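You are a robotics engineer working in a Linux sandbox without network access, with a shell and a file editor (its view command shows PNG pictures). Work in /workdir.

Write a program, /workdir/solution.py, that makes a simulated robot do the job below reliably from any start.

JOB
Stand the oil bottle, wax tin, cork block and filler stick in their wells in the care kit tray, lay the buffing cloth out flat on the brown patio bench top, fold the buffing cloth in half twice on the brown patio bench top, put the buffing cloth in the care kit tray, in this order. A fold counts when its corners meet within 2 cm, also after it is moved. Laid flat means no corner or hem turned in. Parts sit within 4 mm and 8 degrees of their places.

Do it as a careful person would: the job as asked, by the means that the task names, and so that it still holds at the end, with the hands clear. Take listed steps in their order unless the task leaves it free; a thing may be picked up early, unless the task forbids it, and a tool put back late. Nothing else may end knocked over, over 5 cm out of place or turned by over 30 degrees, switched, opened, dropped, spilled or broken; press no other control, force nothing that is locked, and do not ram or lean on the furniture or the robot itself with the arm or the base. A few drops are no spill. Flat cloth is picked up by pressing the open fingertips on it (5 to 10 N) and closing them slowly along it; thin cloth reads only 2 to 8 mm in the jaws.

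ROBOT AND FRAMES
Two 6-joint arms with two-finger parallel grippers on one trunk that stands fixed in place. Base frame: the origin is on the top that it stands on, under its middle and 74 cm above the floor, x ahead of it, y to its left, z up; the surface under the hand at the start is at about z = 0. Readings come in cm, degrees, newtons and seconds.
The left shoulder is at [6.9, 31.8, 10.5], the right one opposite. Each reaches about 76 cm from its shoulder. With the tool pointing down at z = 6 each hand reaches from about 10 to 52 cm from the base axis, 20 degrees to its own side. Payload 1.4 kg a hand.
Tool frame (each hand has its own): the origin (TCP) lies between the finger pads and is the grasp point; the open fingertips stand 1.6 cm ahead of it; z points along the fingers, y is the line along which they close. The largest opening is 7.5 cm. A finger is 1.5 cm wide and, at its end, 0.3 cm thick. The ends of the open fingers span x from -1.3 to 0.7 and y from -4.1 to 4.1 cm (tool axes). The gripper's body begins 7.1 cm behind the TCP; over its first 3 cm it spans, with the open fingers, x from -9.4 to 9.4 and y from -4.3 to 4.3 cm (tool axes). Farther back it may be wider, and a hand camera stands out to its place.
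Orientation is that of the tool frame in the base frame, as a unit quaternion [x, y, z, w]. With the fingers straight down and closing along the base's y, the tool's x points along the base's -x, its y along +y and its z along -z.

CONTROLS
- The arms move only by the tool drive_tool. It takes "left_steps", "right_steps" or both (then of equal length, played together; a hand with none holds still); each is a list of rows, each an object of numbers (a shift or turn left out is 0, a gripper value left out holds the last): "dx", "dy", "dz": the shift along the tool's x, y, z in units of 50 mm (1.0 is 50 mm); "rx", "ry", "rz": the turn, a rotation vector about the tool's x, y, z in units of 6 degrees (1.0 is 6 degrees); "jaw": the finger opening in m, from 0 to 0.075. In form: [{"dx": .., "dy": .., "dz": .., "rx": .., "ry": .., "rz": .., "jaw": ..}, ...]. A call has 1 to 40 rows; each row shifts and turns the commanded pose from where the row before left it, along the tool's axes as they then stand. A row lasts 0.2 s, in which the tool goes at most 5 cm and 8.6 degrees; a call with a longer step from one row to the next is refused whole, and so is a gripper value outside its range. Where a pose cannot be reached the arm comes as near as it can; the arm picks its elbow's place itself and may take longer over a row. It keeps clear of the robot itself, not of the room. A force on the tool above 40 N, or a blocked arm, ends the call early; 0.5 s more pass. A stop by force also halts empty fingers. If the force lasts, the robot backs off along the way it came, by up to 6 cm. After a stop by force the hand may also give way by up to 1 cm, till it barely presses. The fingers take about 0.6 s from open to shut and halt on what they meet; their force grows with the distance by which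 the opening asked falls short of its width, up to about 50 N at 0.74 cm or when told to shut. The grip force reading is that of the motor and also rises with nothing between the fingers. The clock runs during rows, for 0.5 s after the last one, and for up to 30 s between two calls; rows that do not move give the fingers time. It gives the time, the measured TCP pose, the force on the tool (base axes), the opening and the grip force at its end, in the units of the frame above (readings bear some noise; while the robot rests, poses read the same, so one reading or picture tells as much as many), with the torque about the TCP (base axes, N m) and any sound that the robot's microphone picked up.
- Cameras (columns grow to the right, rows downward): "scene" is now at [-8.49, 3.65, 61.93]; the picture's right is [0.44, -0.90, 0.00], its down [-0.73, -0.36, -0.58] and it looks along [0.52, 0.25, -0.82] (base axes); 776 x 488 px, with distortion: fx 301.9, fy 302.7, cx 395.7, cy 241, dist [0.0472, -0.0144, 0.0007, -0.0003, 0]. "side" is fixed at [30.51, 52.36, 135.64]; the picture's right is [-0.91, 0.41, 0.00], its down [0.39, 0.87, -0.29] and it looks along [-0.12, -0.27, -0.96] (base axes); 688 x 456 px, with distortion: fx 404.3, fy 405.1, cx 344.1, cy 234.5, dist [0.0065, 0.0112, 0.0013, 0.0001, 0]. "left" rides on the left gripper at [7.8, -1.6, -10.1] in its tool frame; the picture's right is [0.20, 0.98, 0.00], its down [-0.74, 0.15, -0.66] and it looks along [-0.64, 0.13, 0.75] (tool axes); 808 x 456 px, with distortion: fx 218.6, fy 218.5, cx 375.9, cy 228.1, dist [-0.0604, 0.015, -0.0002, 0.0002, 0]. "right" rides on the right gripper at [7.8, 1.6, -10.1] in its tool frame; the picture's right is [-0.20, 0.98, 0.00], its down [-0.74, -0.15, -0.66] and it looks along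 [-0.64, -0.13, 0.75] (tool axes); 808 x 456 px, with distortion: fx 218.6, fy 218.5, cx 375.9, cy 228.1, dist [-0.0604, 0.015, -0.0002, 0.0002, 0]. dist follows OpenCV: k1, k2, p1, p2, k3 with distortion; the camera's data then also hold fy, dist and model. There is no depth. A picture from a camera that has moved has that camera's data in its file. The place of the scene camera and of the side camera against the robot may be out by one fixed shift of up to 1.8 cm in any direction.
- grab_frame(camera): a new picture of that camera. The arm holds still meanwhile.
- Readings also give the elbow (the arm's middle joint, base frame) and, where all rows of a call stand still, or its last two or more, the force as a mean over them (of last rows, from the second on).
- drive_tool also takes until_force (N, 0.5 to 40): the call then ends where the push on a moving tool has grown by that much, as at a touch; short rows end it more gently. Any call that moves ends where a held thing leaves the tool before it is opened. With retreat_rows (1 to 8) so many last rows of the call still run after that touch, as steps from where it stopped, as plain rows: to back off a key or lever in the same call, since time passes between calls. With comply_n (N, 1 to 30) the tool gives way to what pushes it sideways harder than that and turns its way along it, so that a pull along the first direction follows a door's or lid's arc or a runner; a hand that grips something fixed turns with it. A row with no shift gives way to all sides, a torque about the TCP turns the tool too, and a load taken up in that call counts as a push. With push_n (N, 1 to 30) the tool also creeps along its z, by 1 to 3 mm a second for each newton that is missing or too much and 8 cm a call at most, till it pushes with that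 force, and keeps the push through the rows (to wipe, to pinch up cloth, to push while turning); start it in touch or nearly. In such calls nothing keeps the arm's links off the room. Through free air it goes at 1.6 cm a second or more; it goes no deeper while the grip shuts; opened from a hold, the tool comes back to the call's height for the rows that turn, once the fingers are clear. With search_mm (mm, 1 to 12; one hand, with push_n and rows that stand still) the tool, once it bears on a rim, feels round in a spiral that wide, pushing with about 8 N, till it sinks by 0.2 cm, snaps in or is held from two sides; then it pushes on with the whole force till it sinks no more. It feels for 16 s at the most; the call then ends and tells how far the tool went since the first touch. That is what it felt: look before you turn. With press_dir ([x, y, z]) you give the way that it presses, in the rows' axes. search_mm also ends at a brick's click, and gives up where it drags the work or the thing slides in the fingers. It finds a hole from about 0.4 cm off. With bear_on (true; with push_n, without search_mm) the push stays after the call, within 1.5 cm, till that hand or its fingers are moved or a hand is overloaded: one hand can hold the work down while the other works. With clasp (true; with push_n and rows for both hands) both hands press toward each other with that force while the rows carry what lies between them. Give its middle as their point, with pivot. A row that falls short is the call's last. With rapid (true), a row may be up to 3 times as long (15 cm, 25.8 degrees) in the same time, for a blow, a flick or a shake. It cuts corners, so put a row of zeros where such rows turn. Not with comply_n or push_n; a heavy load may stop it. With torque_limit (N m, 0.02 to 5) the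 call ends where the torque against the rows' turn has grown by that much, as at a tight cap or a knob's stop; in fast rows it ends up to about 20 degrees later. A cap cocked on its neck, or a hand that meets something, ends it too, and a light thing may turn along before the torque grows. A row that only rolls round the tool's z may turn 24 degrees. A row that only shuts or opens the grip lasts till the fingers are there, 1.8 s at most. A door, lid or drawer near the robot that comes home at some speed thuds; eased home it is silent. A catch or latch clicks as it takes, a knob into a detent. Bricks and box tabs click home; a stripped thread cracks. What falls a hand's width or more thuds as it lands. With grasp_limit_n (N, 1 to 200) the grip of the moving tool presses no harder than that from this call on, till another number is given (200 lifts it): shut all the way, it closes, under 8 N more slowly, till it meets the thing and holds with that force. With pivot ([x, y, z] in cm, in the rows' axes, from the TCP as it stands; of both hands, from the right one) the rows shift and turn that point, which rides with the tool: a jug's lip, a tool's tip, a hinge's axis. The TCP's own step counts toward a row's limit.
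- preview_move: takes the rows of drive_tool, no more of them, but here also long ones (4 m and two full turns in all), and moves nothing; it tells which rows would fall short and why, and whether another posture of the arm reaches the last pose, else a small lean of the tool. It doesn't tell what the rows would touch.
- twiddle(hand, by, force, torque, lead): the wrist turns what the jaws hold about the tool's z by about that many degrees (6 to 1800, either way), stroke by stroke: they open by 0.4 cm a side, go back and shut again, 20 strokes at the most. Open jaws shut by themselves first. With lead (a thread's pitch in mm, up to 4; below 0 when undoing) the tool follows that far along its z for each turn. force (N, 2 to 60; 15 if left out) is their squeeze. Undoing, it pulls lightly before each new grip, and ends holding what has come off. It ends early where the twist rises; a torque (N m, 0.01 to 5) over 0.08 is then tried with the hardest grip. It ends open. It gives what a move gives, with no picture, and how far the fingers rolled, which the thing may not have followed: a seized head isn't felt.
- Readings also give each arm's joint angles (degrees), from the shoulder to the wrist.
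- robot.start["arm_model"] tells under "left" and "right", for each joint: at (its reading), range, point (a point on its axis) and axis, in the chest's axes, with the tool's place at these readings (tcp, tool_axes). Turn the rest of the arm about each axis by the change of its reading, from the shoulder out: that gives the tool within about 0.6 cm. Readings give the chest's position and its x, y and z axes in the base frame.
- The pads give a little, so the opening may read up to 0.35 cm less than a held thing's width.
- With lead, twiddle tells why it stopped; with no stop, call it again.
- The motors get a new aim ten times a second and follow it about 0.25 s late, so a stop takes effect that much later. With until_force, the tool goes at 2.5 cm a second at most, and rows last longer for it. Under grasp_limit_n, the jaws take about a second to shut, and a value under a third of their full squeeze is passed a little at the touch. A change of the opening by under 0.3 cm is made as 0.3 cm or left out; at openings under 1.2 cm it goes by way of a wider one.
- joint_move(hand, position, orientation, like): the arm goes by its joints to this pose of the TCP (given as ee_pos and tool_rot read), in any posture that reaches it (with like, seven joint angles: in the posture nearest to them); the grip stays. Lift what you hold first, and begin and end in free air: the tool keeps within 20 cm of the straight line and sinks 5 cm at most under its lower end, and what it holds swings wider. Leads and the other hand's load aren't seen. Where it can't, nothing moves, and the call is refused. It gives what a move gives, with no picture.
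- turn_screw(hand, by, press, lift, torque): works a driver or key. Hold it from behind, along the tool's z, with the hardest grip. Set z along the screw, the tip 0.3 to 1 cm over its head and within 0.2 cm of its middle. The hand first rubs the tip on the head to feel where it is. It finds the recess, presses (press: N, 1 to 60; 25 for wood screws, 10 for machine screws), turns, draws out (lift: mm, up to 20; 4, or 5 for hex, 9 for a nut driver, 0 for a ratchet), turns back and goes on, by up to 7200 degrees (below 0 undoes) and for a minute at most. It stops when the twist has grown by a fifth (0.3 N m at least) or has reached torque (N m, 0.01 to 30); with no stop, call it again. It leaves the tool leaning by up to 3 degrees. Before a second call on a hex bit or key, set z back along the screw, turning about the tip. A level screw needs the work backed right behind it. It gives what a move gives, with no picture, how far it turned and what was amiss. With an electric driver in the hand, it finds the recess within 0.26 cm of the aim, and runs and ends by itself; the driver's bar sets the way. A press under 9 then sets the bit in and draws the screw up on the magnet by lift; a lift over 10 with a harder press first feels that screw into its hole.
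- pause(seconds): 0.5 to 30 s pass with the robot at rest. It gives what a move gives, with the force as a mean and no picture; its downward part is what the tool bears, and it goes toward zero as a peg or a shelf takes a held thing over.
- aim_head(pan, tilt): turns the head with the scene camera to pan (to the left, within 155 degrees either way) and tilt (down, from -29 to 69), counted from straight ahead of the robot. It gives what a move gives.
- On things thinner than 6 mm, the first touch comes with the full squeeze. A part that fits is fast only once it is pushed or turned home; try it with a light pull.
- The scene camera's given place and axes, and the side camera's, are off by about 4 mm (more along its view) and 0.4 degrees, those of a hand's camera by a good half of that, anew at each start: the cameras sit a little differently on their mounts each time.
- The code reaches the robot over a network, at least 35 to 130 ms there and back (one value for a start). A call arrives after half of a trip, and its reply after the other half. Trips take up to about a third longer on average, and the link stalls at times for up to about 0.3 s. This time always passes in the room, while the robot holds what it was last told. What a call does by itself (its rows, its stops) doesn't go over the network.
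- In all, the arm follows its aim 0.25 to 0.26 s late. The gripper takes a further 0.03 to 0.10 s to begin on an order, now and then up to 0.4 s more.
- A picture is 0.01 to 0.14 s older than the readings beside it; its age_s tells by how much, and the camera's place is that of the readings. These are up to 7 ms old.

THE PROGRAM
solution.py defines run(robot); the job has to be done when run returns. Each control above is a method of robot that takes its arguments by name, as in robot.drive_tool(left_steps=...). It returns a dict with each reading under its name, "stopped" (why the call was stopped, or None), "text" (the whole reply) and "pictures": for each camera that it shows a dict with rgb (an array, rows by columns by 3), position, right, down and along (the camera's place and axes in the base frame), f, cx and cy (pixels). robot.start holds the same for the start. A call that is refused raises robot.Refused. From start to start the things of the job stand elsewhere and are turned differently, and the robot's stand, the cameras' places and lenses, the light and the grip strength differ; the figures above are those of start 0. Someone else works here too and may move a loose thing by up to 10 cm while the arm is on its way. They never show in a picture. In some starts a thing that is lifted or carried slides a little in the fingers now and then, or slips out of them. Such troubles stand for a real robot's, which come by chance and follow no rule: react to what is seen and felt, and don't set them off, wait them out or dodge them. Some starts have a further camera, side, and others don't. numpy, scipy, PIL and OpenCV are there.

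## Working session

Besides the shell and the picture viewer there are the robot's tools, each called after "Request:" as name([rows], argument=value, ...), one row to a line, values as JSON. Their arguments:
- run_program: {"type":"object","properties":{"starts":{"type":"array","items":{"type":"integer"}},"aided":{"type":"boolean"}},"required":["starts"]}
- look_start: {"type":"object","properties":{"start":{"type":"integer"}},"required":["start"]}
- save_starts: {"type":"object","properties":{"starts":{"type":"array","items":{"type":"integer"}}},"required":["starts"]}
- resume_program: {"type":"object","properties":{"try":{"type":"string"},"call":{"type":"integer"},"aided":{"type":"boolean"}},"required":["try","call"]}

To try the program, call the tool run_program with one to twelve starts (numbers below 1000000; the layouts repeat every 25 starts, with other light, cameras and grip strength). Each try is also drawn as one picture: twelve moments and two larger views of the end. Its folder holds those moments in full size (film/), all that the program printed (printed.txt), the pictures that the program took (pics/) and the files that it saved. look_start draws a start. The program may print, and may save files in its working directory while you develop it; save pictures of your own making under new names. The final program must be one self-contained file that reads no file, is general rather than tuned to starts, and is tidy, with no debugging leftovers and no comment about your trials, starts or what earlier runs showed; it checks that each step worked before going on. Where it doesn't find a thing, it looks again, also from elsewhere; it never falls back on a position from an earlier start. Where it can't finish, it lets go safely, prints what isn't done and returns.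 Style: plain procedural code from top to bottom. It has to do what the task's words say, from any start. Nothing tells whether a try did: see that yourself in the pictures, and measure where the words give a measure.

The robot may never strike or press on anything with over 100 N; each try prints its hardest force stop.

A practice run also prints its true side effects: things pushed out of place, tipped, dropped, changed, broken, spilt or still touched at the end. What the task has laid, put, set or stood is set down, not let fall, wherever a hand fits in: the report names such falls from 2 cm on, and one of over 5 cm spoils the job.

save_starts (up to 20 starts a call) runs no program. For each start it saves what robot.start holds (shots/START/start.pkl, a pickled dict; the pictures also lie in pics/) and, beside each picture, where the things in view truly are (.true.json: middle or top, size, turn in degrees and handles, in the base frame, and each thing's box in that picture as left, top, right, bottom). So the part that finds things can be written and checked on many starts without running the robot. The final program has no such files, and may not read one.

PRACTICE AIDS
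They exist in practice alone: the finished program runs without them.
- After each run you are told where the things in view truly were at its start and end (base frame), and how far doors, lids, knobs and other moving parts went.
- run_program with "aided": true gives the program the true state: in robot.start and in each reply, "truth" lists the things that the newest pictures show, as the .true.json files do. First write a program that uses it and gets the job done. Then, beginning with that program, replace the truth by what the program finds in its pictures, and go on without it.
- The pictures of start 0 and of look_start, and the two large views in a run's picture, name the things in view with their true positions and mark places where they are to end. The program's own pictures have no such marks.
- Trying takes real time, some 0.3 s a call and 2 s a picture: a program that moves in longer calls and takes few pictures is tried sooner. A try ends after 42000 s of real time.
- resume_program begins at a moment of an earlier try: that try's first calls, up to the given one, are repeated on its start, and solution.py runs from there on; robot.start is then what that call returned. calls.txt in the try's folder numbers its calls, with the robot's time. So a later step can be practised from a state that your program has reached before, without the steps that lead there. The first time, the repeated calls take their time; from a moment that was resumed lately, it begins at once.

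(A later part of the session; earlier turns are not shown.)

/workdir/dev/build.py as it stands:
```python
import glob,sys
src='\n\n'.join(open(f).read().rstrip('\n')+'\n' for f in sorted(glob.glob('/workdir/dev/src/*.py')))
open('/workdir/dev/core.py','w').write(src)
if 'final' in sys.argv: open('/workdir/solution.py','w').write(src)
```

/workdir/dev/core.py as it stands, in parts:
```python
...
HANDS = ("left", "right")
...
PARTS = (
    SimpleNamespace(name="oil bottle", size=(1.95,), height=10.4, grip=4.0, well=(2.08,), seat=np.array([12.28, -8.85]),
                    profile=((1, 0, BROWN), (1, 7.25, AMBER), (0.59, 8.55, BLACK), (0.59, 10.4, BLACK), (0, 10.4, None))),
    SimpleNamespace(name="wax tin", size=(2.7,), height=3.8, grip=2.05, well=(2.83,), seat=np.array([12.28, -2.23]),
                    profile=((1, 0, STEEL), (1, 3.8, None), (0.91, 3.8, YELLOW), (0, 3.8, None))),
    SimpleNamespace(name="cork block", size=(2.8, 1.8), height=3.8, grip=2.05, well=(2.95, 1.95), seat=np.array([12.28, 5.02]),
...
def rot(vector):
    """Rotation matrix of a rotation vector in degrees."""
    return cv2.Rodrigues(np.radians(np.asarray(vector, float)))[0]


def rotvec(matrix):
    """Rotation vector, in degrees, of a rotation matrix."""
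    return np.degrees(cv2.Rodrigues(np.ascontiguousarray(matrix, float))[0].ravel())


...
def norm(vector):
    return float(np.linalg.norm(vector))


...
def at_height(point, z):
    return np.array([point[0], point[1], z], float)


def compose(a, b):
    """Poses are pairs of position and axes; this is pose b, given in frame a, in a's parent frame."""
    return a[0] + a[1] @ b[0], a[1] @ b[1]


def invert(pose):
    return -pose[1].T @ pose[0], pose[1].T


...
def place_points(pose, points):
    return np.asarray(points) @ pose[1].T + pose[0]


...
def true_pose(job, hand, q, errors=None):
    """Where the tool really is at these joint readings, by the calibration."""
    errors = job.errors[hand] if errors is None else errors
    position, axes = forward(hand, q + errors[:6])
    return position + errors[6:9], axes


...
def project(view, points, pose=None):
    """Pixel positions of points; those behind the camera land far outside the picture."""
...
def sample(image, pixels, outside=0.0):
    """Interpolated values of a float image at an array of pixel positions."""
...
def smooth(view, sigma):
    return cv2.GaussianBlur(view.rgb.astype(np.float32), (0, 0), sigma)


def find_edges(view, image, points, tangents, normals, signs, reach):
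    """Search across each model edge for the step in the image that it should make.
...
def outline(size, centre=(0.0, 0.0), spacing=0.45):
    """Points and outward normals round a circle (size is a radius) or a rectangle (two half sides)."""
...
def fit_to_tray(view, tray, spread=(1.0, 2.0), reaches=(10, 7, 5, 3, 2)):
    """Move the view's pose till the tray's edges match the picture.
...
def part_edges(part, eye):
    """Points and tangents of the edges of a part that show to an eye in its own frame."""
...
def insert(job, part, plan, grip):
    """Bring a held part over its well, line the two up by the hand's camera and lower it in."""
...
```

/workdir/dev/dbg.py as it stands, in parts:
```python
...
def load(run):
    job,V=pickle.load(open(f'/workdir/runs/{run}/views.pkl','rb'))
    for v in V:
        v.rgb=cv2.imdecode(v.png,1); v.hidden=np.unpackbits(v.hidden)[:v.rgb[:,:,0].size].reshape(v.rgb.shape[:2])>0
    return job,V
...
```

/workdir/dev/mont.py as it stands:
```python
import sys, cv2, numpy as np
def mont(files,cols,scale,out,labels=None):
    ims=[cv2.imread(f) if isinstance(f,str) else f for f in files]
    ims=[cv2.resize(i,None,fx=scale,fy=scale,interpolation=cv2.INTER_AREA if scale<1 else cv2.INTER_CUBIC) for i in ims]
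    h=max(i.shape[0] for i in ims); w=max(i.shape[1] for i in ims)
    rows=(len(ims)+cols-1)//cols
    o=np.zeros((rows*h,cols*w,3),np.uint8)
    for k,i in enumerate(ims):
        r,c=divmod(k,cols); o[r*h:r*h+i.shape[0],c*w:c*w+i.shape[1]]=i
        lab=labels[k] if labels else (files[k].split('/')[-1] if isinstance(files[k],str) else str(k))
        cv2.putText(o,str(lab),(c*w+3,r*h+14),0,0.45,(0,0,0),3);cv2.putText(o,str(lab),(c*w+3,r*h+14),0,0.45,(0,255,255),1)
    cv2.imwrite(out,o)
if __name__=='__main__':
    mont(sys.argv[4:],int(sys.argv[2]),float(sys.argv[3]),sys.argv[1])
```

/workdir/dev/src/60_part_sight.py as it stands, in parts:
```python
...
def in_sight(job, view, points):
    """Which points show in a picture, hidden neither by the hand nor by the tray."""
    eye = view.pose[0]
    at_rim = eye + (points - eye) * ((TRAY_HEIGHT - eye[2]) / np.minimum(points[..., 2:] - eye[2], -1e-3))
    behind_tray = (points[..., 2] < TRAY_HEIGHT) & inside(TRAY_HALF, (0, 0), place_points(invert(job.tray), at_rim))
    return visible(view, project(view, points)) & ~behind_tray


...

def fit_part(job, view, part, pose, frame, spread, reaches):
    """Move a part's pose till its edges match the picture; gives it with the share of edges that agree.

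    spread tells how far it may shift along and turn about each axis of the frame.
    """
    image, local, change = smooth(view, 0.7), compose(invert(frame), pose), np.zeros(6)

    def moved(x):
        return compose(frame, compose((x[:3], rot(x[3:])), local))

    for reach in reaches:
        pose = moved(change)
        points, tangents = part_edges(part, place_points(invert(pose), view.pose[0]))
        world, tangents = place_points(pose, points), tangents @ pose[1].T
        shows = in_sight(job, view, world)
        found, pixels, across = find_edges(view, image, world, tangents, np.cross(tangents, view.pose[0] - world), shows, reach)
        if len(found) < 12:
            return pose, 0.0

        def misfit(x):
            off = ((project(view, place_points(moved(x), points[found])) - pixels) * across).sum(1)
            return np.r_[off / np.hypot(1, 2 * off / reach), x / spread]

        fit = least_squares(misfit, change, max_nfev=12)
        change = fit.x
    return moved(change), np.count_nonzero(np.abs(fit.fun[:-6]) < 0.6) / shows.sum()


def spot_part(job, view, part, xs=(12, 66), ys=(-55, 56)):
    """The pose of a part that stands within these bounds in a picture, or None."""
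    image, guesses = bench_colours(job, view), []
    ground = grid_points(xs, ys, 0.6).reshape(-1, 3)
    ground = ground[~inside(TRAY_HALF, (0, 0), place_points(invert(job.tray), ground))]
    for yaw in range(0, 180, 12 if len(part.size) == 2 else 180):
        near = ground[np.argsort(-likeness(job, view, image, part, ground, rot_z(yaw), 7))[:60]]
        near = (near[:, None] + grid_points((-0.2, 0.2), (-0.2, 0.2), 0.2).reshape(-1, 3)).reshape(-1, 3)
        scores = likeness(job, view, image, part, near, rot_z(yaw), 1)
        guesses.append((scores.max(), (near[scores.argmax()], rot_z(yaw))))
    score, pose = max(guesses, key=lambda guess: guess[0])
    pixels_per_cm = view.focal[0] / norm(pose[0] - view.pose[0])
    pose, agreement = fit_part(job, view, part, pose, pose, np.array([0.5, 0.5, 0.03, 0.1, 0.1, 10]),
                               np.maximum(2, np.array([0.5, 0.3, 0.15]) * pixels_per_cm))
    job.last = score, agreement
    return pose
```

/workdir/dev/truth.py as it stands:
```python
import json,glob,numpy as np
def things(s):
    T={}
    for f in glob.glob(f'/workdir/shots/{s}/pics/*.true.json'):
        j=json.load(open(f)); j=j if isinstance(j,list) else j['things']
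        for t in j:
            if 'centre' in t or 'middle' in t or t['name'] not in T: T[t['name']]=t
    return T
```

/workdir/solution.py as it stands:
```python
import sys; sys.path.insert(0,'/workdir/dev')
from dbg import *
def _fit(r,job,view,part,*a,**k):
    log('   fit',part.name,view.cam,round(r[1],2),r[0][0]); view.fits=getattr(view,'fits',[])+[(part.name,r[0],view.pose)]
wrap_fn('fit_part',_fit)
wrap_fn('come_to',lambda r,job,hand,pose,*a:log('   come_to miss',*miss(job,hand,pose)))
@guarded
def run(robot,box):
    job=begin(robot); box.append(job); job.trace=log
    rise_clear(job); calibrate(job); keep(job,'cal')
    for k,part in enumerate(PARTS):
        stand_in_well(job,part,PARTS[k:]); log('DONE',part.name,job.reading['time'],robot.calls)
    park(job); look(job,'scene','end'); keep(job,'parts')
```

Request:
run_program(starts=[2,5,19], aided=true)

```text
start 2: the program ran to its end; ended at 193 s after 132 calls; force stops 0; side effects: ck block is still touched; picture: runs/028_start2/film.png
truly, at the start (base frame, cm): worktop oil bottle middle [55.1, 28.2, 5.2], turned -165.0 degrees; wax tin middle [38.1, -0.2, 1.9], turned 90.0 degrees; cork block middle [55.9, 15.9, 1.9], turned -34.0 degrees; filler stick middle [47.9, 39.7, 3.4], turned 169.0 degrees; buffing cloth middle [3.6, 62.9, 2.3], its own corners [[15.2, 65.5, 0.2], [3.1, 68.2, 0.1], [-8.2, 65.7, -0.8], [-0.4, 55.2, 0.1]], 18% lying open; brown patio bench top top [27.0, -15.0, 0.0], turned -90.0 degrees; care kit tray top [28.6, 17.0, 0.6], turned -90.0 degrees
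truly, at the end (base frame, cm): worktop oil bottle middle [44.8, 8.3, 5.8], turned 144.0 degrees; wax tin middle [44.6, 15.1, 3.4], turned 91.0 degrees; cork block middle [44.8, 22.0, 4.9], turned -90.0 degrees; filler stick middle [47.9, 39.7, 3.4], turned 169.0 degrees; buffing cloth middle [3.6, 62.9, 2.3], its own corners [[15.2, 65.5, 0.2], [3.1, 68.2, 0.1], [-8.2, 65.7, -0.8], [-0.4, 55.2, 0.1]], 18% lying open; brown patio bench top top [27.0, -15.0, 0.0], turned -90.0 degrees; care kit tray top [28.5, 17.0, 0.6], turned -90.0 degrees; care kit tray middle [32.5, 17.0, 1.8], turned 90.0 degrees; care kit carton middle [4.5, -61.0, 5.5], turned 96.0 degrees

start 5: the program ran to its end; ended at 263 s after 169 calls; force stops 0; side effects: none; picture: runs/028_start5/film.png
truly, at the start (base frame, cm): worktop oil bottle middle [50.2, 34.7, 5.2], turned 119.0 degrees; wax tin middle [39.8, -10.5, 1.9], turned -20.0 degrees; cork block middle [54.2, 0.0, 1.9], turned 137.0 degrees; filler stick middle [59.3, 22.9, 3.4], turned 0.0 degrees; buffing cloth middle [9.4, 66.1, 2.1], its own corners [[22.5, 68.5, 0.4], [10.2, 70.7, 0.1], [-3.1, 69.0, 0.1], [5.3, 56.1, 0.1]], 20% lying open; brown patio bench top top [27.0, -15.0, 0.0], turned -90.0 degrees; care kit tray top [28.6, 17.0, 0.6], turned -90.0 degrees; care kit tray middle [32.5, 17.0, 1.8], turned 90.0 degrees
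truly, at the end (base frame, cm): worktop oil bottle middle [44.8, 8.2, 5.8], turned 43.0 degrees; wax tin middle [44.7, 14.7, 2.5], turned -23.0 degrees; cork block middle [44.6, 22.1, 2.5], turned -90.0 degrees; filler stick middle [44.7, 26.8, 4.0], turned -1.0 degrees; buffing cloth middle [9.4, 66.1, 2.1], its own corners [[22.5, 68.5, 0.4], [10.2, 70.7, 0.1], [-3.1, 69.0, 0.1], [5.3, 56.1, 0.1]], 20% lying open; brown patio bench top top [27.0, -15.0, 0.0], turned -90.0 degrees; care kit tray top [28.5, 17.0, 0.6], turned -90.0 degrees; care kit carton middle [4.5, -61.0, 5.5], turned 96.0 degrees

start 19: the program ran to its end; ended at 66 s after 41 calls; force stops 0; side effects: none; picture: runs/028_start19/film.png
truly, at the start (base frame, cm): worktop oil bottle middle [45.1, 33.7, 5.2], turned -167.0 degrees; wax tin middle [54.1, -2.0, 1.9], turned 5.0 degrees; cork block middle [53.9, 11.1, 1.9], turned -116.0 degrees; filler stick middle [56.9, 19.7, 3.4], turned -114.0 degrees; buffing cloth middle [7.1, 63.3, 2.0], its own corners [[18.7, 68.1, 0.2], [5.1, 68.9, 0.1], [-4.9, 68.3, 0.1], [2.0, 54.2, 0.1]], 22% lying open; brown patio bench top top [27.0, -15.0, 0.0], turned -90.0 degrees; care kit tray top [28.6, 17.0, 0.6], turned -90.0 degrees; care kit tray middle [32.5, 17.0, 1.8], turned 90.0 degrees
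truly, at the end (base frame, cm): worktop oil bottle middle [45.1, 33.7, 5.2], turned -167.0 degrees; wax tin middle [54.1, -2.0, 1.9], turned 5.0 degrees; cork block middle [53.9, 11.1, 1.9], turned -116.0 degrees; filler stick middle [56.9, 19.7, 3.4], turned -114.0 degrees; buffing cloth middle [7.1, 63.3, 2.0], its own corners [[18.7, 68.1, 0.2], [5.1, 68.9, 0.1], [-4.9, 68.3, 0.1], [2.0, 54.2, 0.1]], 22% lying open; brown patio bench top top [27.0, -15.0, 0.0], turned -90.0 degrees; care kit tray top [28.6, 17.0, 0.6], turned -90.0 degrees; care kit tray middle [32.5, 17.0, 1.8], turned 90.0 degrees; care kit carton middle [4.5, -61.0, 5.5], turned 96.0 degrees
```

```bash
cd /workdir; cat runs/028_start2/log.txt | cut -c1-130; echo; grep -v "come_to\|scene" runs/028_start5/log.txt | cut -c1-110| awk '!/fit/' ; cat runs/028_start19/log.txt
```

```text
KEEP cal calls 36 t 59.5
   fit oil bottle scene 0.89 [55.69 28.3  -0.  ]
   fit wax tin scene 0.79 [38.66 -0.2   0.  ]
   fit cork block scene 0.86 [56.32 16.01 -0.  ]
   fit filler stick scene 0.82 [48.38 39.78 -0.  ]
plan oil bottle True left 4.6 20 0 312 3.9 [55.69 28.3  -0.  ]
   come_to miss [-0.06  0.18 -0.09] [0.1  0.05 0.21]
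   fit oil bottle left 0.65 [55.73 28.76 -0.38]
   come_to miss [ 0.12 -0.21  0.39] [ 0.14 -0.42 -0.19]
   come_to miss [-0.06 -0.03  0.06] [-0.07 -0.22 -0.18]
   fit oil bottle left 0.72 [45.15  8.47  4.2 ]
off [-0.36  0.45  3.48] [1.32 0.33 5.46] [  0.32   2.32 -39.67]
   come_to miss [ 0.16  0.18 -0.17] [0.22 0.56 0.2 ]
   fit oil bottle left 0.75 [45.46  8.3   3.79]
off [-0.08  0.26  3.05] [1.36 0.29 5.24] [ -0.38   0.26 -39.27]
   come_to miss [-0.05  0.08 -0.11] [0.   0.09 0.2 ]
   fit oil bottle left 0.68 [45.44  8.07  3.03]
off [-0.12  0.03  2.35] [1.34 0.29 5.25] [  0.18   0.3  -39.31]
   come_to miss [0.11 0.11 0.03] [-0.15 -0.04  0.06]
   fit oil bottle left 0.65 [45.51  8.15  2.85]
off [-0.11  0.07  2.1 ] [1.44 0.28 5.18] [  0.37   0.55 -39.48]
   come_to miss [-0.07  0.05 -0.06] [ 0.3   0.2  -0.04]
   fit oil bottle left 0.67 [45.49  8.06  2.86]
off [-0.12  0.06  2.1 ] [1.39 0.28 5.13] [ -0.34  -1.06 -39.51]
down [ 0.13 -0.16  0.63]
   come_to miss [0.02 0.02 0.56] [-0.58 -0.93  0.04]
   fit oil bottle left 0.71 [45.63  7.95  4.06]
off [ 0.09 -0.13  3.42] [1.4 0.3 5.1] [  0.51  -0.38 -39.49]
   come_to miss [ 0.01 -0.05  0.29] [-0.02 -0.06 -0.08]
   fit oil bottle left 0.73 [45.59  7.88  3.3 ]
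off [-0.01 -0.27  2.68] [1.3  0.29 5.15] [ -0.7   -1.94 -39.69]
   come_to miss [-0.04  0.02 -0.13] [0.1  0.14 0.03]
   fit oil bottle left 0.7 [45.46  8.13  2.63]
off [-0.14 -0.    1.97] [1.32 0.27 5.1 ] [ -0.15   0.08 -39.59]
   come_to miss [0.09 0.03 0.16] [-0.1  -0.27  0.05]
   fit oil bottle left 0.61 [45.62  8.19  3.07]
off [0.01 0.07 2.44] [1.31 0.28 4.89] [  0.14  -0.32 -39.49]
down [ 0.04 -0.09  0.48]
DONE oil bottle 111.0 77
   fit wax tin scene 0.79 [38.66 -0.18  0.  ]
   fit cork block scene 0.87 [56.31 16.01 -0.  ]
   fit filler stick scene 0.89 [48.35 39.76 -0.  ]
plan wax tin True left 7.5 4 276 276 5.4 [38.66 -0.18  0.  ]
   come_to miss [ 0.06 -0.21  0.18] [-0.2  -0.34 -0.14]
   fit wax tin left 0.72 [38.98 -0.71 -0.28]
   come_to miss [0.08 0.12 0.11] [-0.03 -0.64  0.33]
   come_to miss [-0.09 -0.13 -0.05] [ 0.03  0.26 -0.2 ]
   fit wax tin left 0.65 [45.52 14.72  5.13]
off [0.24 0.13 4.68] [-0.16  0.34  3.47] [-0.98 -0.02  4.72]
   come_to miss [ 0.12  0.13 -0.29] [-0.2   0.27  0.19]
   fit wax tin left 0.63 [45.22 14.69  3.3 ]
off [-0.08  0.31  2.8 ] [-0.08  0.32  3.41] [0.14 0.75 5.05]
   come_to miss [ 0.04 -0.09 -0.43] [ 0.11  0.41 -0.01]
   fit wax tin left 0.58 [45.18 14.29  2.43]
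off [-0.15 -0.08  1.88] [-0.11  0.28  3.46] [0.37 0.75 5.04]
   come_to miss [-0.01  0.16 -0.31] [0.19 0.75 0.09]
   fit wax tin left 0.57 [45.15 14.56  2.34]
off [-0.28  0.02  1.77] [-0.12  0.29  3.45] [0.15 0.73 5.02]
   come_to miss [ 0.25 -0.04  0.17] [-0.28 -0.6   0.2 ]
   fit wax tin left 0.51 [45.61 14.55  2.93]
off [0.17 0.01 2.33] [-0.07  0.29  3.41] [ 0.24 -0.74  5.13]
down [ 0.   -0.17  0.46]
DONE wax tin 155.6 106
   fit cork block scene 0.89 [56.31 16.01 -0.  ]
   fit filler stick scene 0.82 [48.35 39.75 -0.  ]
plan cork block True left 11.0 20 325.1398884045885 270.07505080259006 5.6 [56.31 16.01 -0.  ]
   come_to miss [0.17 0.28 0.45] [-0.02 -0.48  0.42]
   fit cork block left 0.81 [56.29 16.08 -0.05]
   come_to miss [0.09 0.04 0.02] [-0.   -0.15 -0.27]
   come_to miss [ 0.04 -0.08  0.24] [-0.1  -0.27 -0.17]
   fit cork block left 0.68 [44.8  21.32  4.98]
off [-0.48 -0.46  4.39] [ 0.11 -0.12  3.94] [-4.36  1.2   0.03]
   come_to miss [ 0.01 -0.09 -0.22] [-0.02  0.1  -0.14]
   fit cork block left 0.85 [45.47 21.85  3.59]
off [0.22 0.24 3.05] [0.31 0.2  3.79] [ 6.64 -0.58 -0.12]
   come_to miss [-0.1  -0.04 -0.56] [0.32 1.   0.08]
   fit cork block left 0.84 [45.12 21.77  2.51]
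off [-0.29 -0.04  1.82] [0.45 0.33 3.64] [-1.76  1.03 -0.02]
   come_to miss [0.25 0.13 0.2 ] [-0.19 -0.51  0.07]
   fit cork block left 0.8 [45.52 22.05  3.05]
off [0.16 0.45 2.4 ] [0.55 0.28 3.53] [ 0.02 -0.68  0.35]
   come_to miss [0.08 0.04 0.24] [-0.22 -0.22  0.15]
   fit cork block left 0.87 [45.35 21.61  3.  ]
FAILED Traceback (most recent call last):
  File "/workdir/dev/dbg.py", line 73, in run
    try: f(Spy(robot),box)
         ~^^^^^^^^^^^^^^^^
  File "solution.py", line 12, in run
    stand_in_well(job,part,PARTS[k:]); log('DONE',part.name,job.reading['time'],robot.calls)
    ~~~~~~~~~~~~~^^^^^^^^^^^^^^^^^^^^
  File "/workdir/dev/core.py", line 1206, in stand_in_well
    return insert(job, part, plan, grip)
  File "/workdir/dev/core.py", line 1171, in insert
    seat = compose(see_tray(job, view), (at_height(part.seat, TRAY_FLOOR), np.eye(3)))
                   ~~~~~~~~^^^^^^^^^^^
  File "/workdir/dev/core.py", line 1132, in see_tray
    raise Trouble("the tray isn't where it was")
core.Trouble: the tray isn't where it was


KEEP cal calls 36 t 58.0
plan oil bottle True left 3.8 12 24 312 3.9 [50.53 34.84 -0.  ]
off [-0.61  0.42  2.71] [0.64 0.25 6.04] [  1.59   7.25 -59.19]
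off [ 0.82 -0.71  3.45] [0.01 0.33 6.27] [ -0.51  -4.51 -59.39]
off [ 0.13 -0.27  3.14] [-0.    0.36  6.3 ] [ -0.47  -0.95 -59.47]
off [-0.51  0.37  2.53] [0.6  0.24 6.05] [  0.33   2.71 -59.17]
off [-0.09  0.01  1.09] [0.44 0.21 6.1 ] [ -0.05   0.92 -58.93]
down [ 0.16 -0.11 -0.46]
DONE oil bottle 95.5 64
plan wax tin True left 8.1 24 312 312 5.4 [ 40.27 -10.37   0.  ]
off [-0.3   0.06  3.31] [0.98 0.26 4.2 ] [ 0.23  0.97 10.43]
off [-0.01 -0.03  2.93] [0.95 0.26 4.25] [-0.38  0.1  10.22]
off [-0.21  0.23  2.4 ] [1.1  0.22 4.14] [ 0.58  0.85 10.78]
off [-0.1   0.14  2.23] [1.11 0.21 4.11] [ 0.17  0.13 10.27]
off [-0.12 -0.32  2.03] [1.1  0.21 4.12] [-0.23 -0.06 10.71]
down [0.13 0.04 0.26]
DONE wax tin 140.0 93
plan cork block None right 6.6 28 48.62845123132053 118.61045966596521 3.6 [54.54  0.17 -0.  ]
plan cork block True left 3.5 0 298.48166706078564 0.3503265710999561 3.6 [24.91 -2.97 -0.  ]
off [0.32 0.18 4.64] [-0.53  0.26  3.37] [ -1.79  -1.32 179.96]
off [-0.19  0.02  3.03] [-0.43  0.3   3.26] [  -0.43    1.18 -179.78]
off [-0.09 -0.15  2.52] [-0.29  0.24  3.18] [  1.74   1.19 179.68]
off [-0.46 -0.06  1.71] [-0.31  0.26  3.19] [  -2.7    -0.38 -179.44]
off [-0.24 -0.07  1.96] [0.03 0.07 2.92] [  -2.37   -0.41 -179.96]
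down [-0.41 -0.12  0.37]
DONE cork block 223.9 141
plan filler stick True left 6.0 24 348 348 1.8 [59.61 23.08 -0.  ]
off [-0.23 -0.12  4.27] [1.56 0.24 5.54] [ 0.31  0.37 -0.32]
off [0.26 0.02 3.31] [1.58 0.23 5.43] [ 0.   -1.72 -0.36]
off [ 0.05 -0.09  2.48] [1.58 0.22 5.41] [-0.55 -0.56 -0.14]
off [-0.05 -0.    2.13] [1.58 0.23 5.41] [-0.25  0.12 -0.76]
down [ 0.09  0.   -0.06]
DONE filler stick 259.8 167
KEEP parts calls 169 t 263.1
KEEP cal calls 36 t 57.7
   fit oil bottle scene 0.79 [45.93 33.41 -0.  ]
   fit wax tin scene 0.8 [54.51 -2.42  0.  ]
   fit cork block scene 0.93 [54.36 10.7  -0.  ]
   fit filler stick scene 0.81 [57.58 19.29 -0.  ]
plan oil bottle True left 4.8 12 72 312 3.9 [45.93 33.41 -0.  ]
   come_to miss [ 0.05  0.02 -0.02] [ 0.06 -0.09  0.12]
   fit oil bottle left 0.35 [45.42 33.37  0.2 ]
FAILED Traceback (most recent call last):
  File "/workdir/dev/dbg.py", line 73, in run
    try: f(Spy(robot),box)
         ~^^^^^^^^^^^^^^^^
  File "solution.py", line 12, in run
    stand_in_well(job,part,PARTS[k:]); log('DONE',part.name,job.reading['time'],robot.calls)
    ~~~~~~~~~~~~~^^^^^^^^^^^^^^^^^^^^
  File "/workdir/dev/core.py", line 1204, in stand_in_well
    grip = pick(job, part, plan)
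  File "/workdir/dev/core.py", line 1101, in pick
    raise Trouble(f"the {part.name} isn't where it was")
core.Trouble: the oil bottle isn't where it was
```

```bash
cd /workdir; cat > dev/showp.py <<'E'
"""showp.py run:idx,idx ... : hand pictures with part fits (idx counts pictures having fits from hand cams)"""
import sys; sys.path.insert(0,'/workdir/dev')
from dbg import *
from mont import mont
ims=[];lab=[]
for a in sys.argv[1:]:
    run,idx=a.split(':'); job,V=load(run); W=[v for v in V if v.cam in HANDS and (getattr(v,'fits',None) or v.tag)]
    for i in map(int,idx.split(',')):
        v=W[i]; k=1.25; x0,y0=206,40; im=v.rgb[:,:,::-1].copy(); im[v.hidden]=(im[v.hidden]*.8+(25,0,0)).astype(np.uint8)
        im=cv2.resize(im[y0:y0+256,x0:x0+340],None,fx=k,fy=k,interpolation=cv2.INTER_CUBIC)
        for name,pose,cam in getattr(v,'fits',[])[-1:]:
            part=[p for p in PARTS if p.name==name][0]
            pts,_=part_edges(part,place_points(invert(pose),cam[0]))
            for u in project(v,place_points(pose,pts),cam): cv2.circle(im,tuple(((u-(x0,y0)+.5)*k-.5).round().astype(int)),0,(0,255,0),-1)
        ims.append(im); lab.append(f'{run[9:]}:{i}')
mont(ims,3,1,'/workdir/dev/m1.png',lab)
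E
python3 dev/showp.py 028_start19:0 028_start2:0,4,10,15,17,-1 028_start5:2,-1
```

```text
(no output)
```

View /workdir/dev/m1.png

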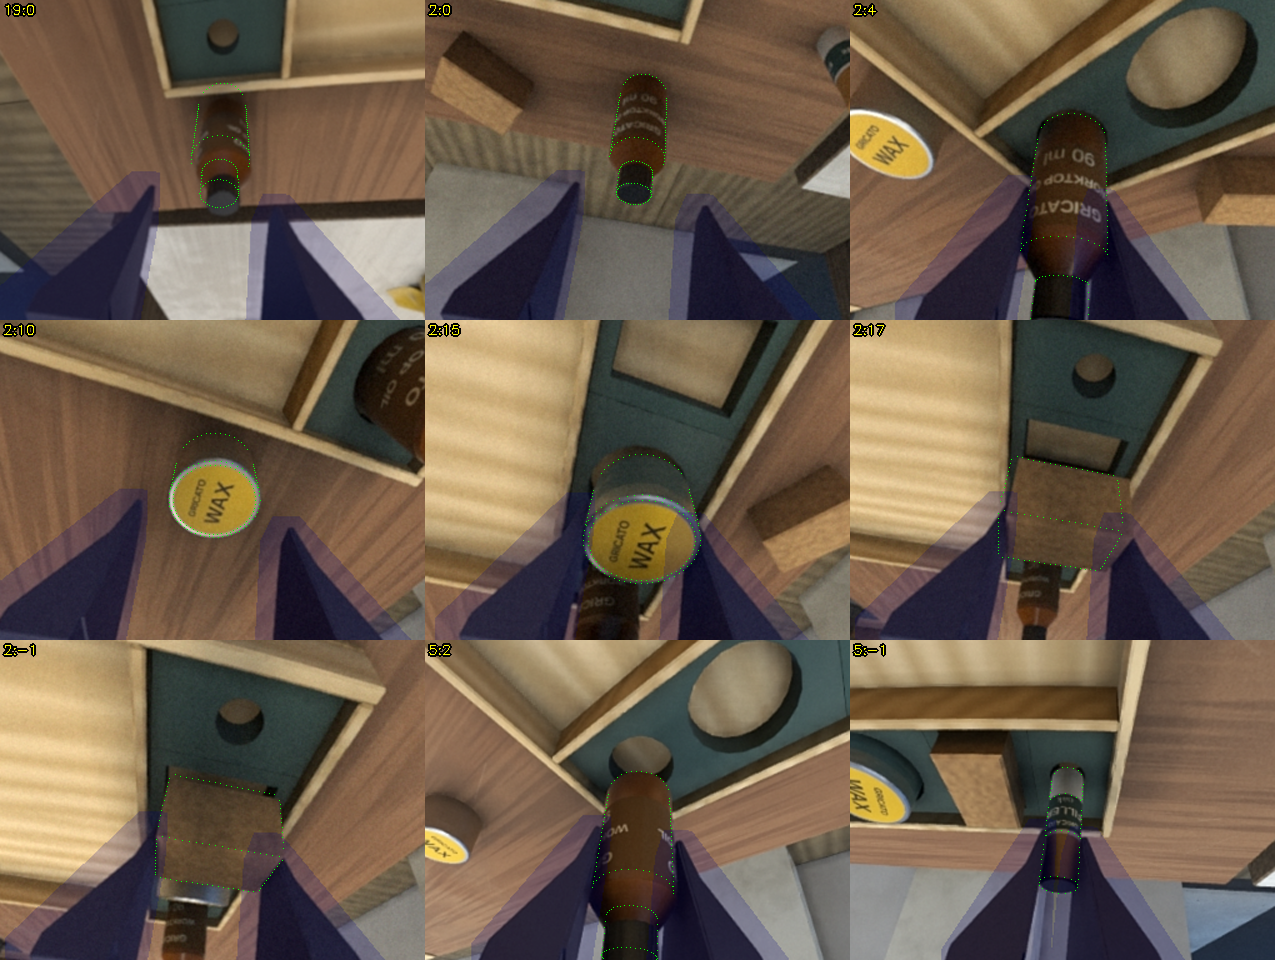

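```bash
cd /workdir; python3 - <<'E'
import sys; sys.path.insert(0,'dev')
from dbg import *
job,V=load('028_start2')
for i,v in enumerate(V):
    if i>18: t=v.truth['wax tin']; print(i,v.cam,v.reading['time'],t['centre'],t['tilt'],v.reading['left_width'],v.truth['worktop oil bottle']['tilt'],v.truth['cork block']['centre'],v.truth['cork block']['tilt'])
v=V[-1]; 
import core
b=v.pose
for sp in ((.6,1.),(1,2.)):
  for re in ((10,7,5,3,2),(6,4,3,2)):
    v.pose=b; m=fit_to_tray(v,job.tray,sp,re); print(m and len(m.points), v.pose[0]-b[0], rotvec(v.pose[1]@b[1].T))
for v in V[-8:]:
    b=v.pose; m=fit_to_tray(v,job.tray,(.6,1.)); print(v.cam,m and len(m.points), v.pose[0]-b[0], rotvec(v.pose[1]@b[1].T))
E
sed -n 100,108p runs/028_start2/calls.txt | cut -c1-200
```

```text
19 left 99.8 [38.1, -0.2, 1.9] 0 3.72 1 [55.9, 15.9, 1.9] 0
20 left 102.2 [38.1, -0.2, 1.9] 0 3.72 2 [55.9, 15.9, 1.9] 0
21 left 104.7 [38.1, -0.2, 1.9] 0 3.72 2 [55.9, 15.9, 1.9] 0
22 scene 115.7 [38.1, -0.2, 1.9] 0 4.52 0 [55.9, 15.9, 1.9] 0
23 left 126.6 [38.1, -0.2, 1.9] 0 7.5 0 [55.9, 15.9, 1.9] 0
24 left 139.9 [45.0, 15.0, 7.3] 1 5.32 0 [55.9, 15.9, 1.9] 0
25 left 142.7 [44.7, 15.1, 5.4] 2 5.32 0 [55.9, 15.9, 1.9] 0
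26 left 145.1 [44.6, 14.7, 4.5] 2 5.32 0 [55.9, 15.9, 1.9] 0
27 left 147.6 [44.5, 14.8, 4.4] 2 5.32 0 [55.9, 15.9, 1.9] 0
28 left 150.0 [44.9, 14.8, 4.9] 2 5.32 0 [55.9, 15.9, 1.9] 0
29 scene 160.9 [44.6, 15.1, 3.4] 24 6.02 0 [55.9, 15.9, 1.9] 0
30 left 170.2 [44.6, 15.1, 3.4] 24 7.5 0 [55.9, 15.9, 1.9] 0
31 left 183.1 [44.6, 15.1, 3.4] 24 5.54 0 [44.7, 22.1, 7.2] 1
32 left 185.6 [44.6, 15.1, 3.4] 24 5.54 0 [45.1, 22.4, 5.7] 5
33 left 188.4 [44.6, 15.1, 3.4] 24 5.54 0 [44.5, 22.1, 4.4] 1
34 left 190.8 [44.6, 15.1, 3.4] 24 5.54 0 [44.9, 22.4, 4.9] 1
35 left 193.2 [44.6, 15.1, 3.4] 24 5.54 0 [44.8, 22.0, 4.9] 1
None [ 0.04 -0.54  0.3 ] [1.77 0.32 0.02]
None [-0.    0.15  0.24] [ 1.26  0.07 -0.08]
None [ 0.04 -0.54  0.3 ] [1.75 0.34 0.08]
None [-0.01  0.15  0.23] [ 1.25  0.06 -0.09]
left 164 [-0.14  0.09  0.12] [ 0.83  0.08 -0.08]
scene 380 [ 0.05 -0.08 -0.  ] [0.04 0.02 0.05]
left 78 [-0.06 -0.29  0.41] [1.23 0.24 0.44]
left 212 [0.08 0.02 0.3 ] [ 1.44  0.3  -0.24]
left 195 [0.03 0.3  0.21] [ 0.86 -0.03 -0.16]
left 171 [-0.02  0.08  0.15] [ 1.12  0.2  -0.52]
left 174 [-0.04  0.31  0.14] [ 0.94  0.17 -0.24]
left 173 [ 0.    0.19 -0.02] [-0.15 -0.06 -0.09]
100 147.7 s grab_frame
101 148.8 s drive_tool
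102 150.0 s pause
103 150.1 s grab_frame
104 152.8 s drive_tool
105 154.0 s drive_tool
106 155.6 s drive_tool
107 160.9 s drive_tool
108 161.0 s grab_frame
```

```bash
cd /workdir
python3 - <<'E'
p='dev/src/60_part_sight.py'; s=open(p).read()
i=s.index('def fit_part'); j=s.index('def spot_part')
s=s[:i]+'''def fit_part(job, view, part, pose, frame, spread):
    """Move a part's pose till its edges match the picture; gives it with the share of edges that agree.

    spread tells how far it may be shifted along and turned about each axis of the frame.
    """
    image, local, spread = smooth(view, 0.7), compose(invert(frame), pose), np.array(spread)

    def moved(change):
        return compose(frame, compose((change[:3], rot(change[3:])), local))

    points, tangents = part_edges(part, place_points(invert(pose), view.pose[0]))
    along = project(view, place_points(pose, points + 0.02 * tangents)) - project(view, place_points(pose, points))
    across = 1.5 * along[:, ::-1] * (1, -1) / np.linalg.norm(along, axis=1)[:, None]
    tries = np.random.default_rng(0).normal(0, 1.2, (1500, 6)) * np.linspace(0, 1, 1500)[:, None] ** 0.2
    world = np.array([place_points(moved(change * spread), points) for change in tries])
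    pixels = project(view, world)
    steps = np.linalg.norm(sample(image, pixels + across) - sample(image, pixels - across), axis=-1)
    scores = (np.tanh(steps / 25) * in_sight(job, view, world)).mean(1) - 0.004 * (tries ** 2).sum(1)
    fits = []
    for change in tries[np.argsort(-scores)[:4]] * spread:
        for reach in (4, 3, 2):
            pose = moved(change)
            points, tangents = part_edges(part, place_points(invert(pose), view.pose[0]))
            world, tangents = place_points(pose, points), tangents @ pose[1].T
            shows = in_sight(job, view, world)
            found, pixels, across = find_edges(view, image, world, tangents, np.cross(tangents, view.pose[0] - world), shows, reach)

            def misfit(x):
                off = ((project(view, place_points(moved(x), points[found])) - pixels) * across).sum(1)
                return np.r_[off / np.hypot(1, 2 * off / reach), 2 * x / spread]

            fit = least_squares(misfit, change, max_nfev=8)
            change = fit.x
        fits.append((moved(change), np.count_nonzero(np.abs(fit.fun[:-6]) < 0.6) / max(30, shows.sum())))
    return max(fits, key=lambda fit: fit[1])


def hide_part(view, part, pose):
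    """Mark the pixels that a part covers."""
    ring = outline(np.add(part.size, 0.2))[0]
    pixels = project(view, place_points(pose, [at_height(point, z) for point in ring for z in (0, part.height)]))
    view.hidden = cv2.fillConvexPoly(view.hidden.astype(np.uint8), cv2.convexHull(pixels.astype(np.int32)), 1) > 0


'''+s[j:]
s=s.replace('''    pixels_per_cm = view.focal[0] / norm(pose[0] - view.pose[0])
    pose, agreement = fit_part(job, view, part, pose, pose, np.array([0.5, 0.5, 0.03, 0.1, 0.1, 10]),
                               np.maximum(2, np.array([0.5, 0.3, 0.15]) * pixels_per_cm))
''','''    pose, agreement = fit_part(job, view, part, pose, pose, (0.25, 0.25, 0.03, 0.1, 0.1, 5))
''')
open(p,'w').write(s)
E
python3 dev/build.py; cat > dev/t28.py <<'E'
from data import *
rng=np.random.default_rng(1)
for run in ('028_start19','028_start2','028_start5'):
    job,V=load(run); job.load=dict.fromkeys(HANDS,np.zeros((0,3)))
    for v in V:
        if v.cam in HANDS and getattr(v,'fits',None):
            name,pose,cam=v.fits[0]; part=[p for p in PARTS if p.name==name][0]; v.pose=cam
            t=[t for n,t in v.truth.items() if n.endswith(name)][0]; held=v.reading[v.cam+'_width']<2*part.size[0]+.2
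            fr=true_pose(job,v.cam,v.q); out=[]; t0=time.time()
            for k in range(3):
                if held:
                    g=compose(invert(fr),pose); start=compose(fr,compose((rng.normal(0,1,3)*(.3,.1,.2),rot(rng.normal(0,1,3)*(0,2,0))),g)); r=fit_part(job,v,part,start,fr,(.4,.2,.3,.7,2.5,1))
                else:
                    start=(pose[0]+rng.normal(0,1,3)*(.5,.5,0),pose[1]); r=fit_part(job,v,part,start,start,(.7,.7,.2,.5,.5,3))
                out.append(np.r_[r[0][0]-pose[0],math.degrees(math.acos(min(1,r[0][1][2,2]))),r[1]])
            out=np.array(out); print(run[9:],name[:6],'held' if held else 'free','sd',out.std(0)[:3],'tilt',out[:,3].round(1),t['tilt'],'agree',out[:,4],round((time.time()-t0)/3,2))
E
cd dev; python3 t28.py
```

```text
19 oil bo free sd [0.01 0.   0.01] tilt [0.3 0.4 0.3] 0 agree [0.64 0.63 0.62] 0.16
2 oil bo free sd [0. 0. 0.] tilt [0.1 0.1 0.1] 0 agree [0.67 0.67 0.66] 0.15
2 oil bo held sd [0.06 0.04 0.13] tilt [3.6 3.6 1.5] 1 agree [0.7  0.69 0.75] 0.13
2 oil bo held sd [0.04 0.03 0.1 ] tilt [1.8 0.7 0.8] 0 agree [0.76 0.78 0.75] 0.13
2 oil bo held sd [0.12 0.1  0.24] tilt [2.  2.7 1.9] 1 agree [0.74 0.6  0.58] 0.13
2 oil bo held sd [0.08 0.06 0.05] tilt [0.  2.4 0.1] 1 agree [0.67 0.71 0.67] 0.12
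2 oil bo held sd [0.11 0.1  0.14] tilt [0.8 3.7 2.3] 1 agree [0.69 0.69 0.63] 0.14
2 oil bo held sd [0.52 0.54 0.11] tilt [2.4 2.3 5.1] 1 agree [0.73 0.75 0.5 ] 0.13
2 oil bo held sd [0.18 0.14 0.14] tilt [2.9 2.6 0.6] 1 agree [0.7  0.72 0.42] 0.13
2 oil bo held sd [0.01 0.01 0.22] tilt [0.3 1.8 0.8] 2 agree [0.7  0.74 0.59] 0.13
2 oil bo held sd [0.05 0.04 0.26] tilt [2.2 1.  1.3] 2 agree [0.71 0.67 0.54] 0.11
2 wax ti free sd [0. 0. 0.] tilt [0.4 0.4 0.4] 0 agree [0.75 0.75 0.75] 0.13
2 wax ti held sd [0.01 0.03 0.02] tilt [2.6 2.3 2. ] 1 agree [0.6  0.62 0.65] 0.13
2 wax ti held sd [0.01 0.03 0.04] tilt [1.1 1.  1.1] 2 agree [0.61 0.63 0.65] 0.14
2 wax ti held sd [0.02 0.14 0.11] tilt [1.3 1.2 0.8] 2 agree [0.58 0.58 0.57] 0.13
2 wax ti held sd [0.02 0.   0.01] tilt [1.3 1.2 1.1] 2 agree [0.6  0.62 0.61] 0.13
2 wax ti held sd [0.08 0.12 0.13] tilt [2.3 0.8 0.7] 2 agree [0.52 0.55 0.48] 0.14
2 cork b free sd [0. 0. 0.] tilt [0.2 0.2 0.2] 0 agree [0.8  0.8  0.82] 0.12
2 cork b held sd [0.17 0.02 0.01] tilt [3.3 2.4 3.4] 1 agree [0.8  0.87 0.73] 0.12
2 cork b held sd [0.01 0.02 0.01] tilt [6.  5.6 6. ] 5 agree [0.84 0.79 0.84] 0.12
2 cork b held sd [0.   0.01 0.02] tilt [3.  2.8 3.2] 1 agree [0.97 1.   1.  ] 0.12
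2 cork b held sd [0.01 0.04 0.02] tilt [1.1 2.2 1.1] 1 agree [0.82 0.79 0.79] 0.13
2 cork b held sd [0.   0.01 0.01] tilt [1.  0.8 0.8] 1 agree [0.93 0.8  0.88] 0.13
5 oil bo free sd [0.01 0.   0.01] tilt [0.6 0.5 0.6] 0 agree [0.67 0.68 0.68] 0.15
5 oil bo held sd [0.19 0.17 0.08] tilt [4.6 4.5 9.8] 2 agree [0.75 0.75 0.77] 0.12
5 oil bo held sd [0.01 0.01 0.02] tilt [3.7 3.1 3. ] 5 agree [0.72 0.65 0.66] 0.13
5 oil bo held sd [0.31 0.24 0.04] tilt [0.7 0.7 2.9] 2 agree [0.78 0.77 0.54] 0.14
5 oil bo held sd [0.21 0.2  0.04] tilt [3.5 2.5 7. ] 2 agree [0.71 0.67 0.8 ] 0.13
5 oil bo held sd [0.11 0.12 0.06] tilt [2.2 1.5 1.5] 2 agree [0.79 0.77 0.82] 0.13
5 wax ti free sd [0.16 0.1  0.09] tilt [0.2 0.2 0.2] 0 agree [0.6  0.68 0.68] 0.14
5 wax ti held sd [0.04 0.03 0.02] tilt [1.1 2.2 1.1] 3 agree [0.7  0.75 0.73] 0.13
5 wax ti held sd [0.02 0.02 0.02] tilt [1.2 1.1 1.3] 1 agree [0.8  0.74 0.79] 0.14
5 wax ti held sd [0.24 0.13 0.14] tilt [1.2 0.4 2.2] 2 agree [0.63 0.73 0.7 ] 0.14
5 wax ti held sd [0.02 0.02 0.01] tilt [0.8 1.2 1.1] 1 agree [0.76 0.72 0.7 ] 0.14
5 wax ti held sd [0.05 0.04 0.04] tilt [1.1 0.9 1.1] 1 agree [0.71 0.75 0.75] 0.14
5 cork b free sd [0.02 0.02 0.02] tilt [0.1 0.2 0.1] 0 agree [0.74 0.76 0.74] 0.11
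5 cork b held sd [0.02 0.05 0.12] tilt [0.6 2.6 3. ] 2 agree [0.8  0.82 0.74] 0.11
5 cork b free sd [0.01 0.01 0.01] tilt [0.8 0.7 0.7] 0 agree [0.82 0.81 0.8 ] 0.11
5 cork b held sd [0.04 0.03 0.04] tilt [1.7 1.7 1.2] 1 agree [0.78 0.82 0.8 ] 0.12
5 cork b held sd [0.02 0.   0.03] tilt [0.6 0.3 0.2] 1 agree [0.87 0.91 0.94] 0.11
5 cork b held sd [0.05 0.02 0.04] tilt [1.3 1.9 1.2] 1 agree [0.98 0.95 0.98] 0.11
5 cork b held sd [0.01 0.01 0.01] tilt [0.8 1.2 1. ] 2 agree [0.94 0.97 0.92] 0.11
5 cork b held sd [0.18 0.09 0.15] tilt [1.8 0.5 1.6] 1 agree [0.86 0.91 0.87] 0.12
5 filler free sd [0.12 0.01 0.07] tilt [0.1 0.2 0.2] 0 agree [0.82 0.77 0.75] 0.12
5 filler held sd [0.52 0.07 0.45] tilt [0.9 4.2 2.3] 1 agree [0.79 0.6  0.85] 0.11
5 filler held sd [0.05 0.01 0.04] tilt [3.2 4.8 1.6] 0 agree [0.91 0.97 0.91] 0.12
5 filler held sd [0.12 0.02 0.03] tilt [0.4 3.9 2.4] 2 agree [0.8  0.77 0.77] 0.12
5 filler held sd [0.15 0.03 0.51] tilt [3.3 3.9 3.2] 2 agree [0.63 0.7  0.67] 0.11
```

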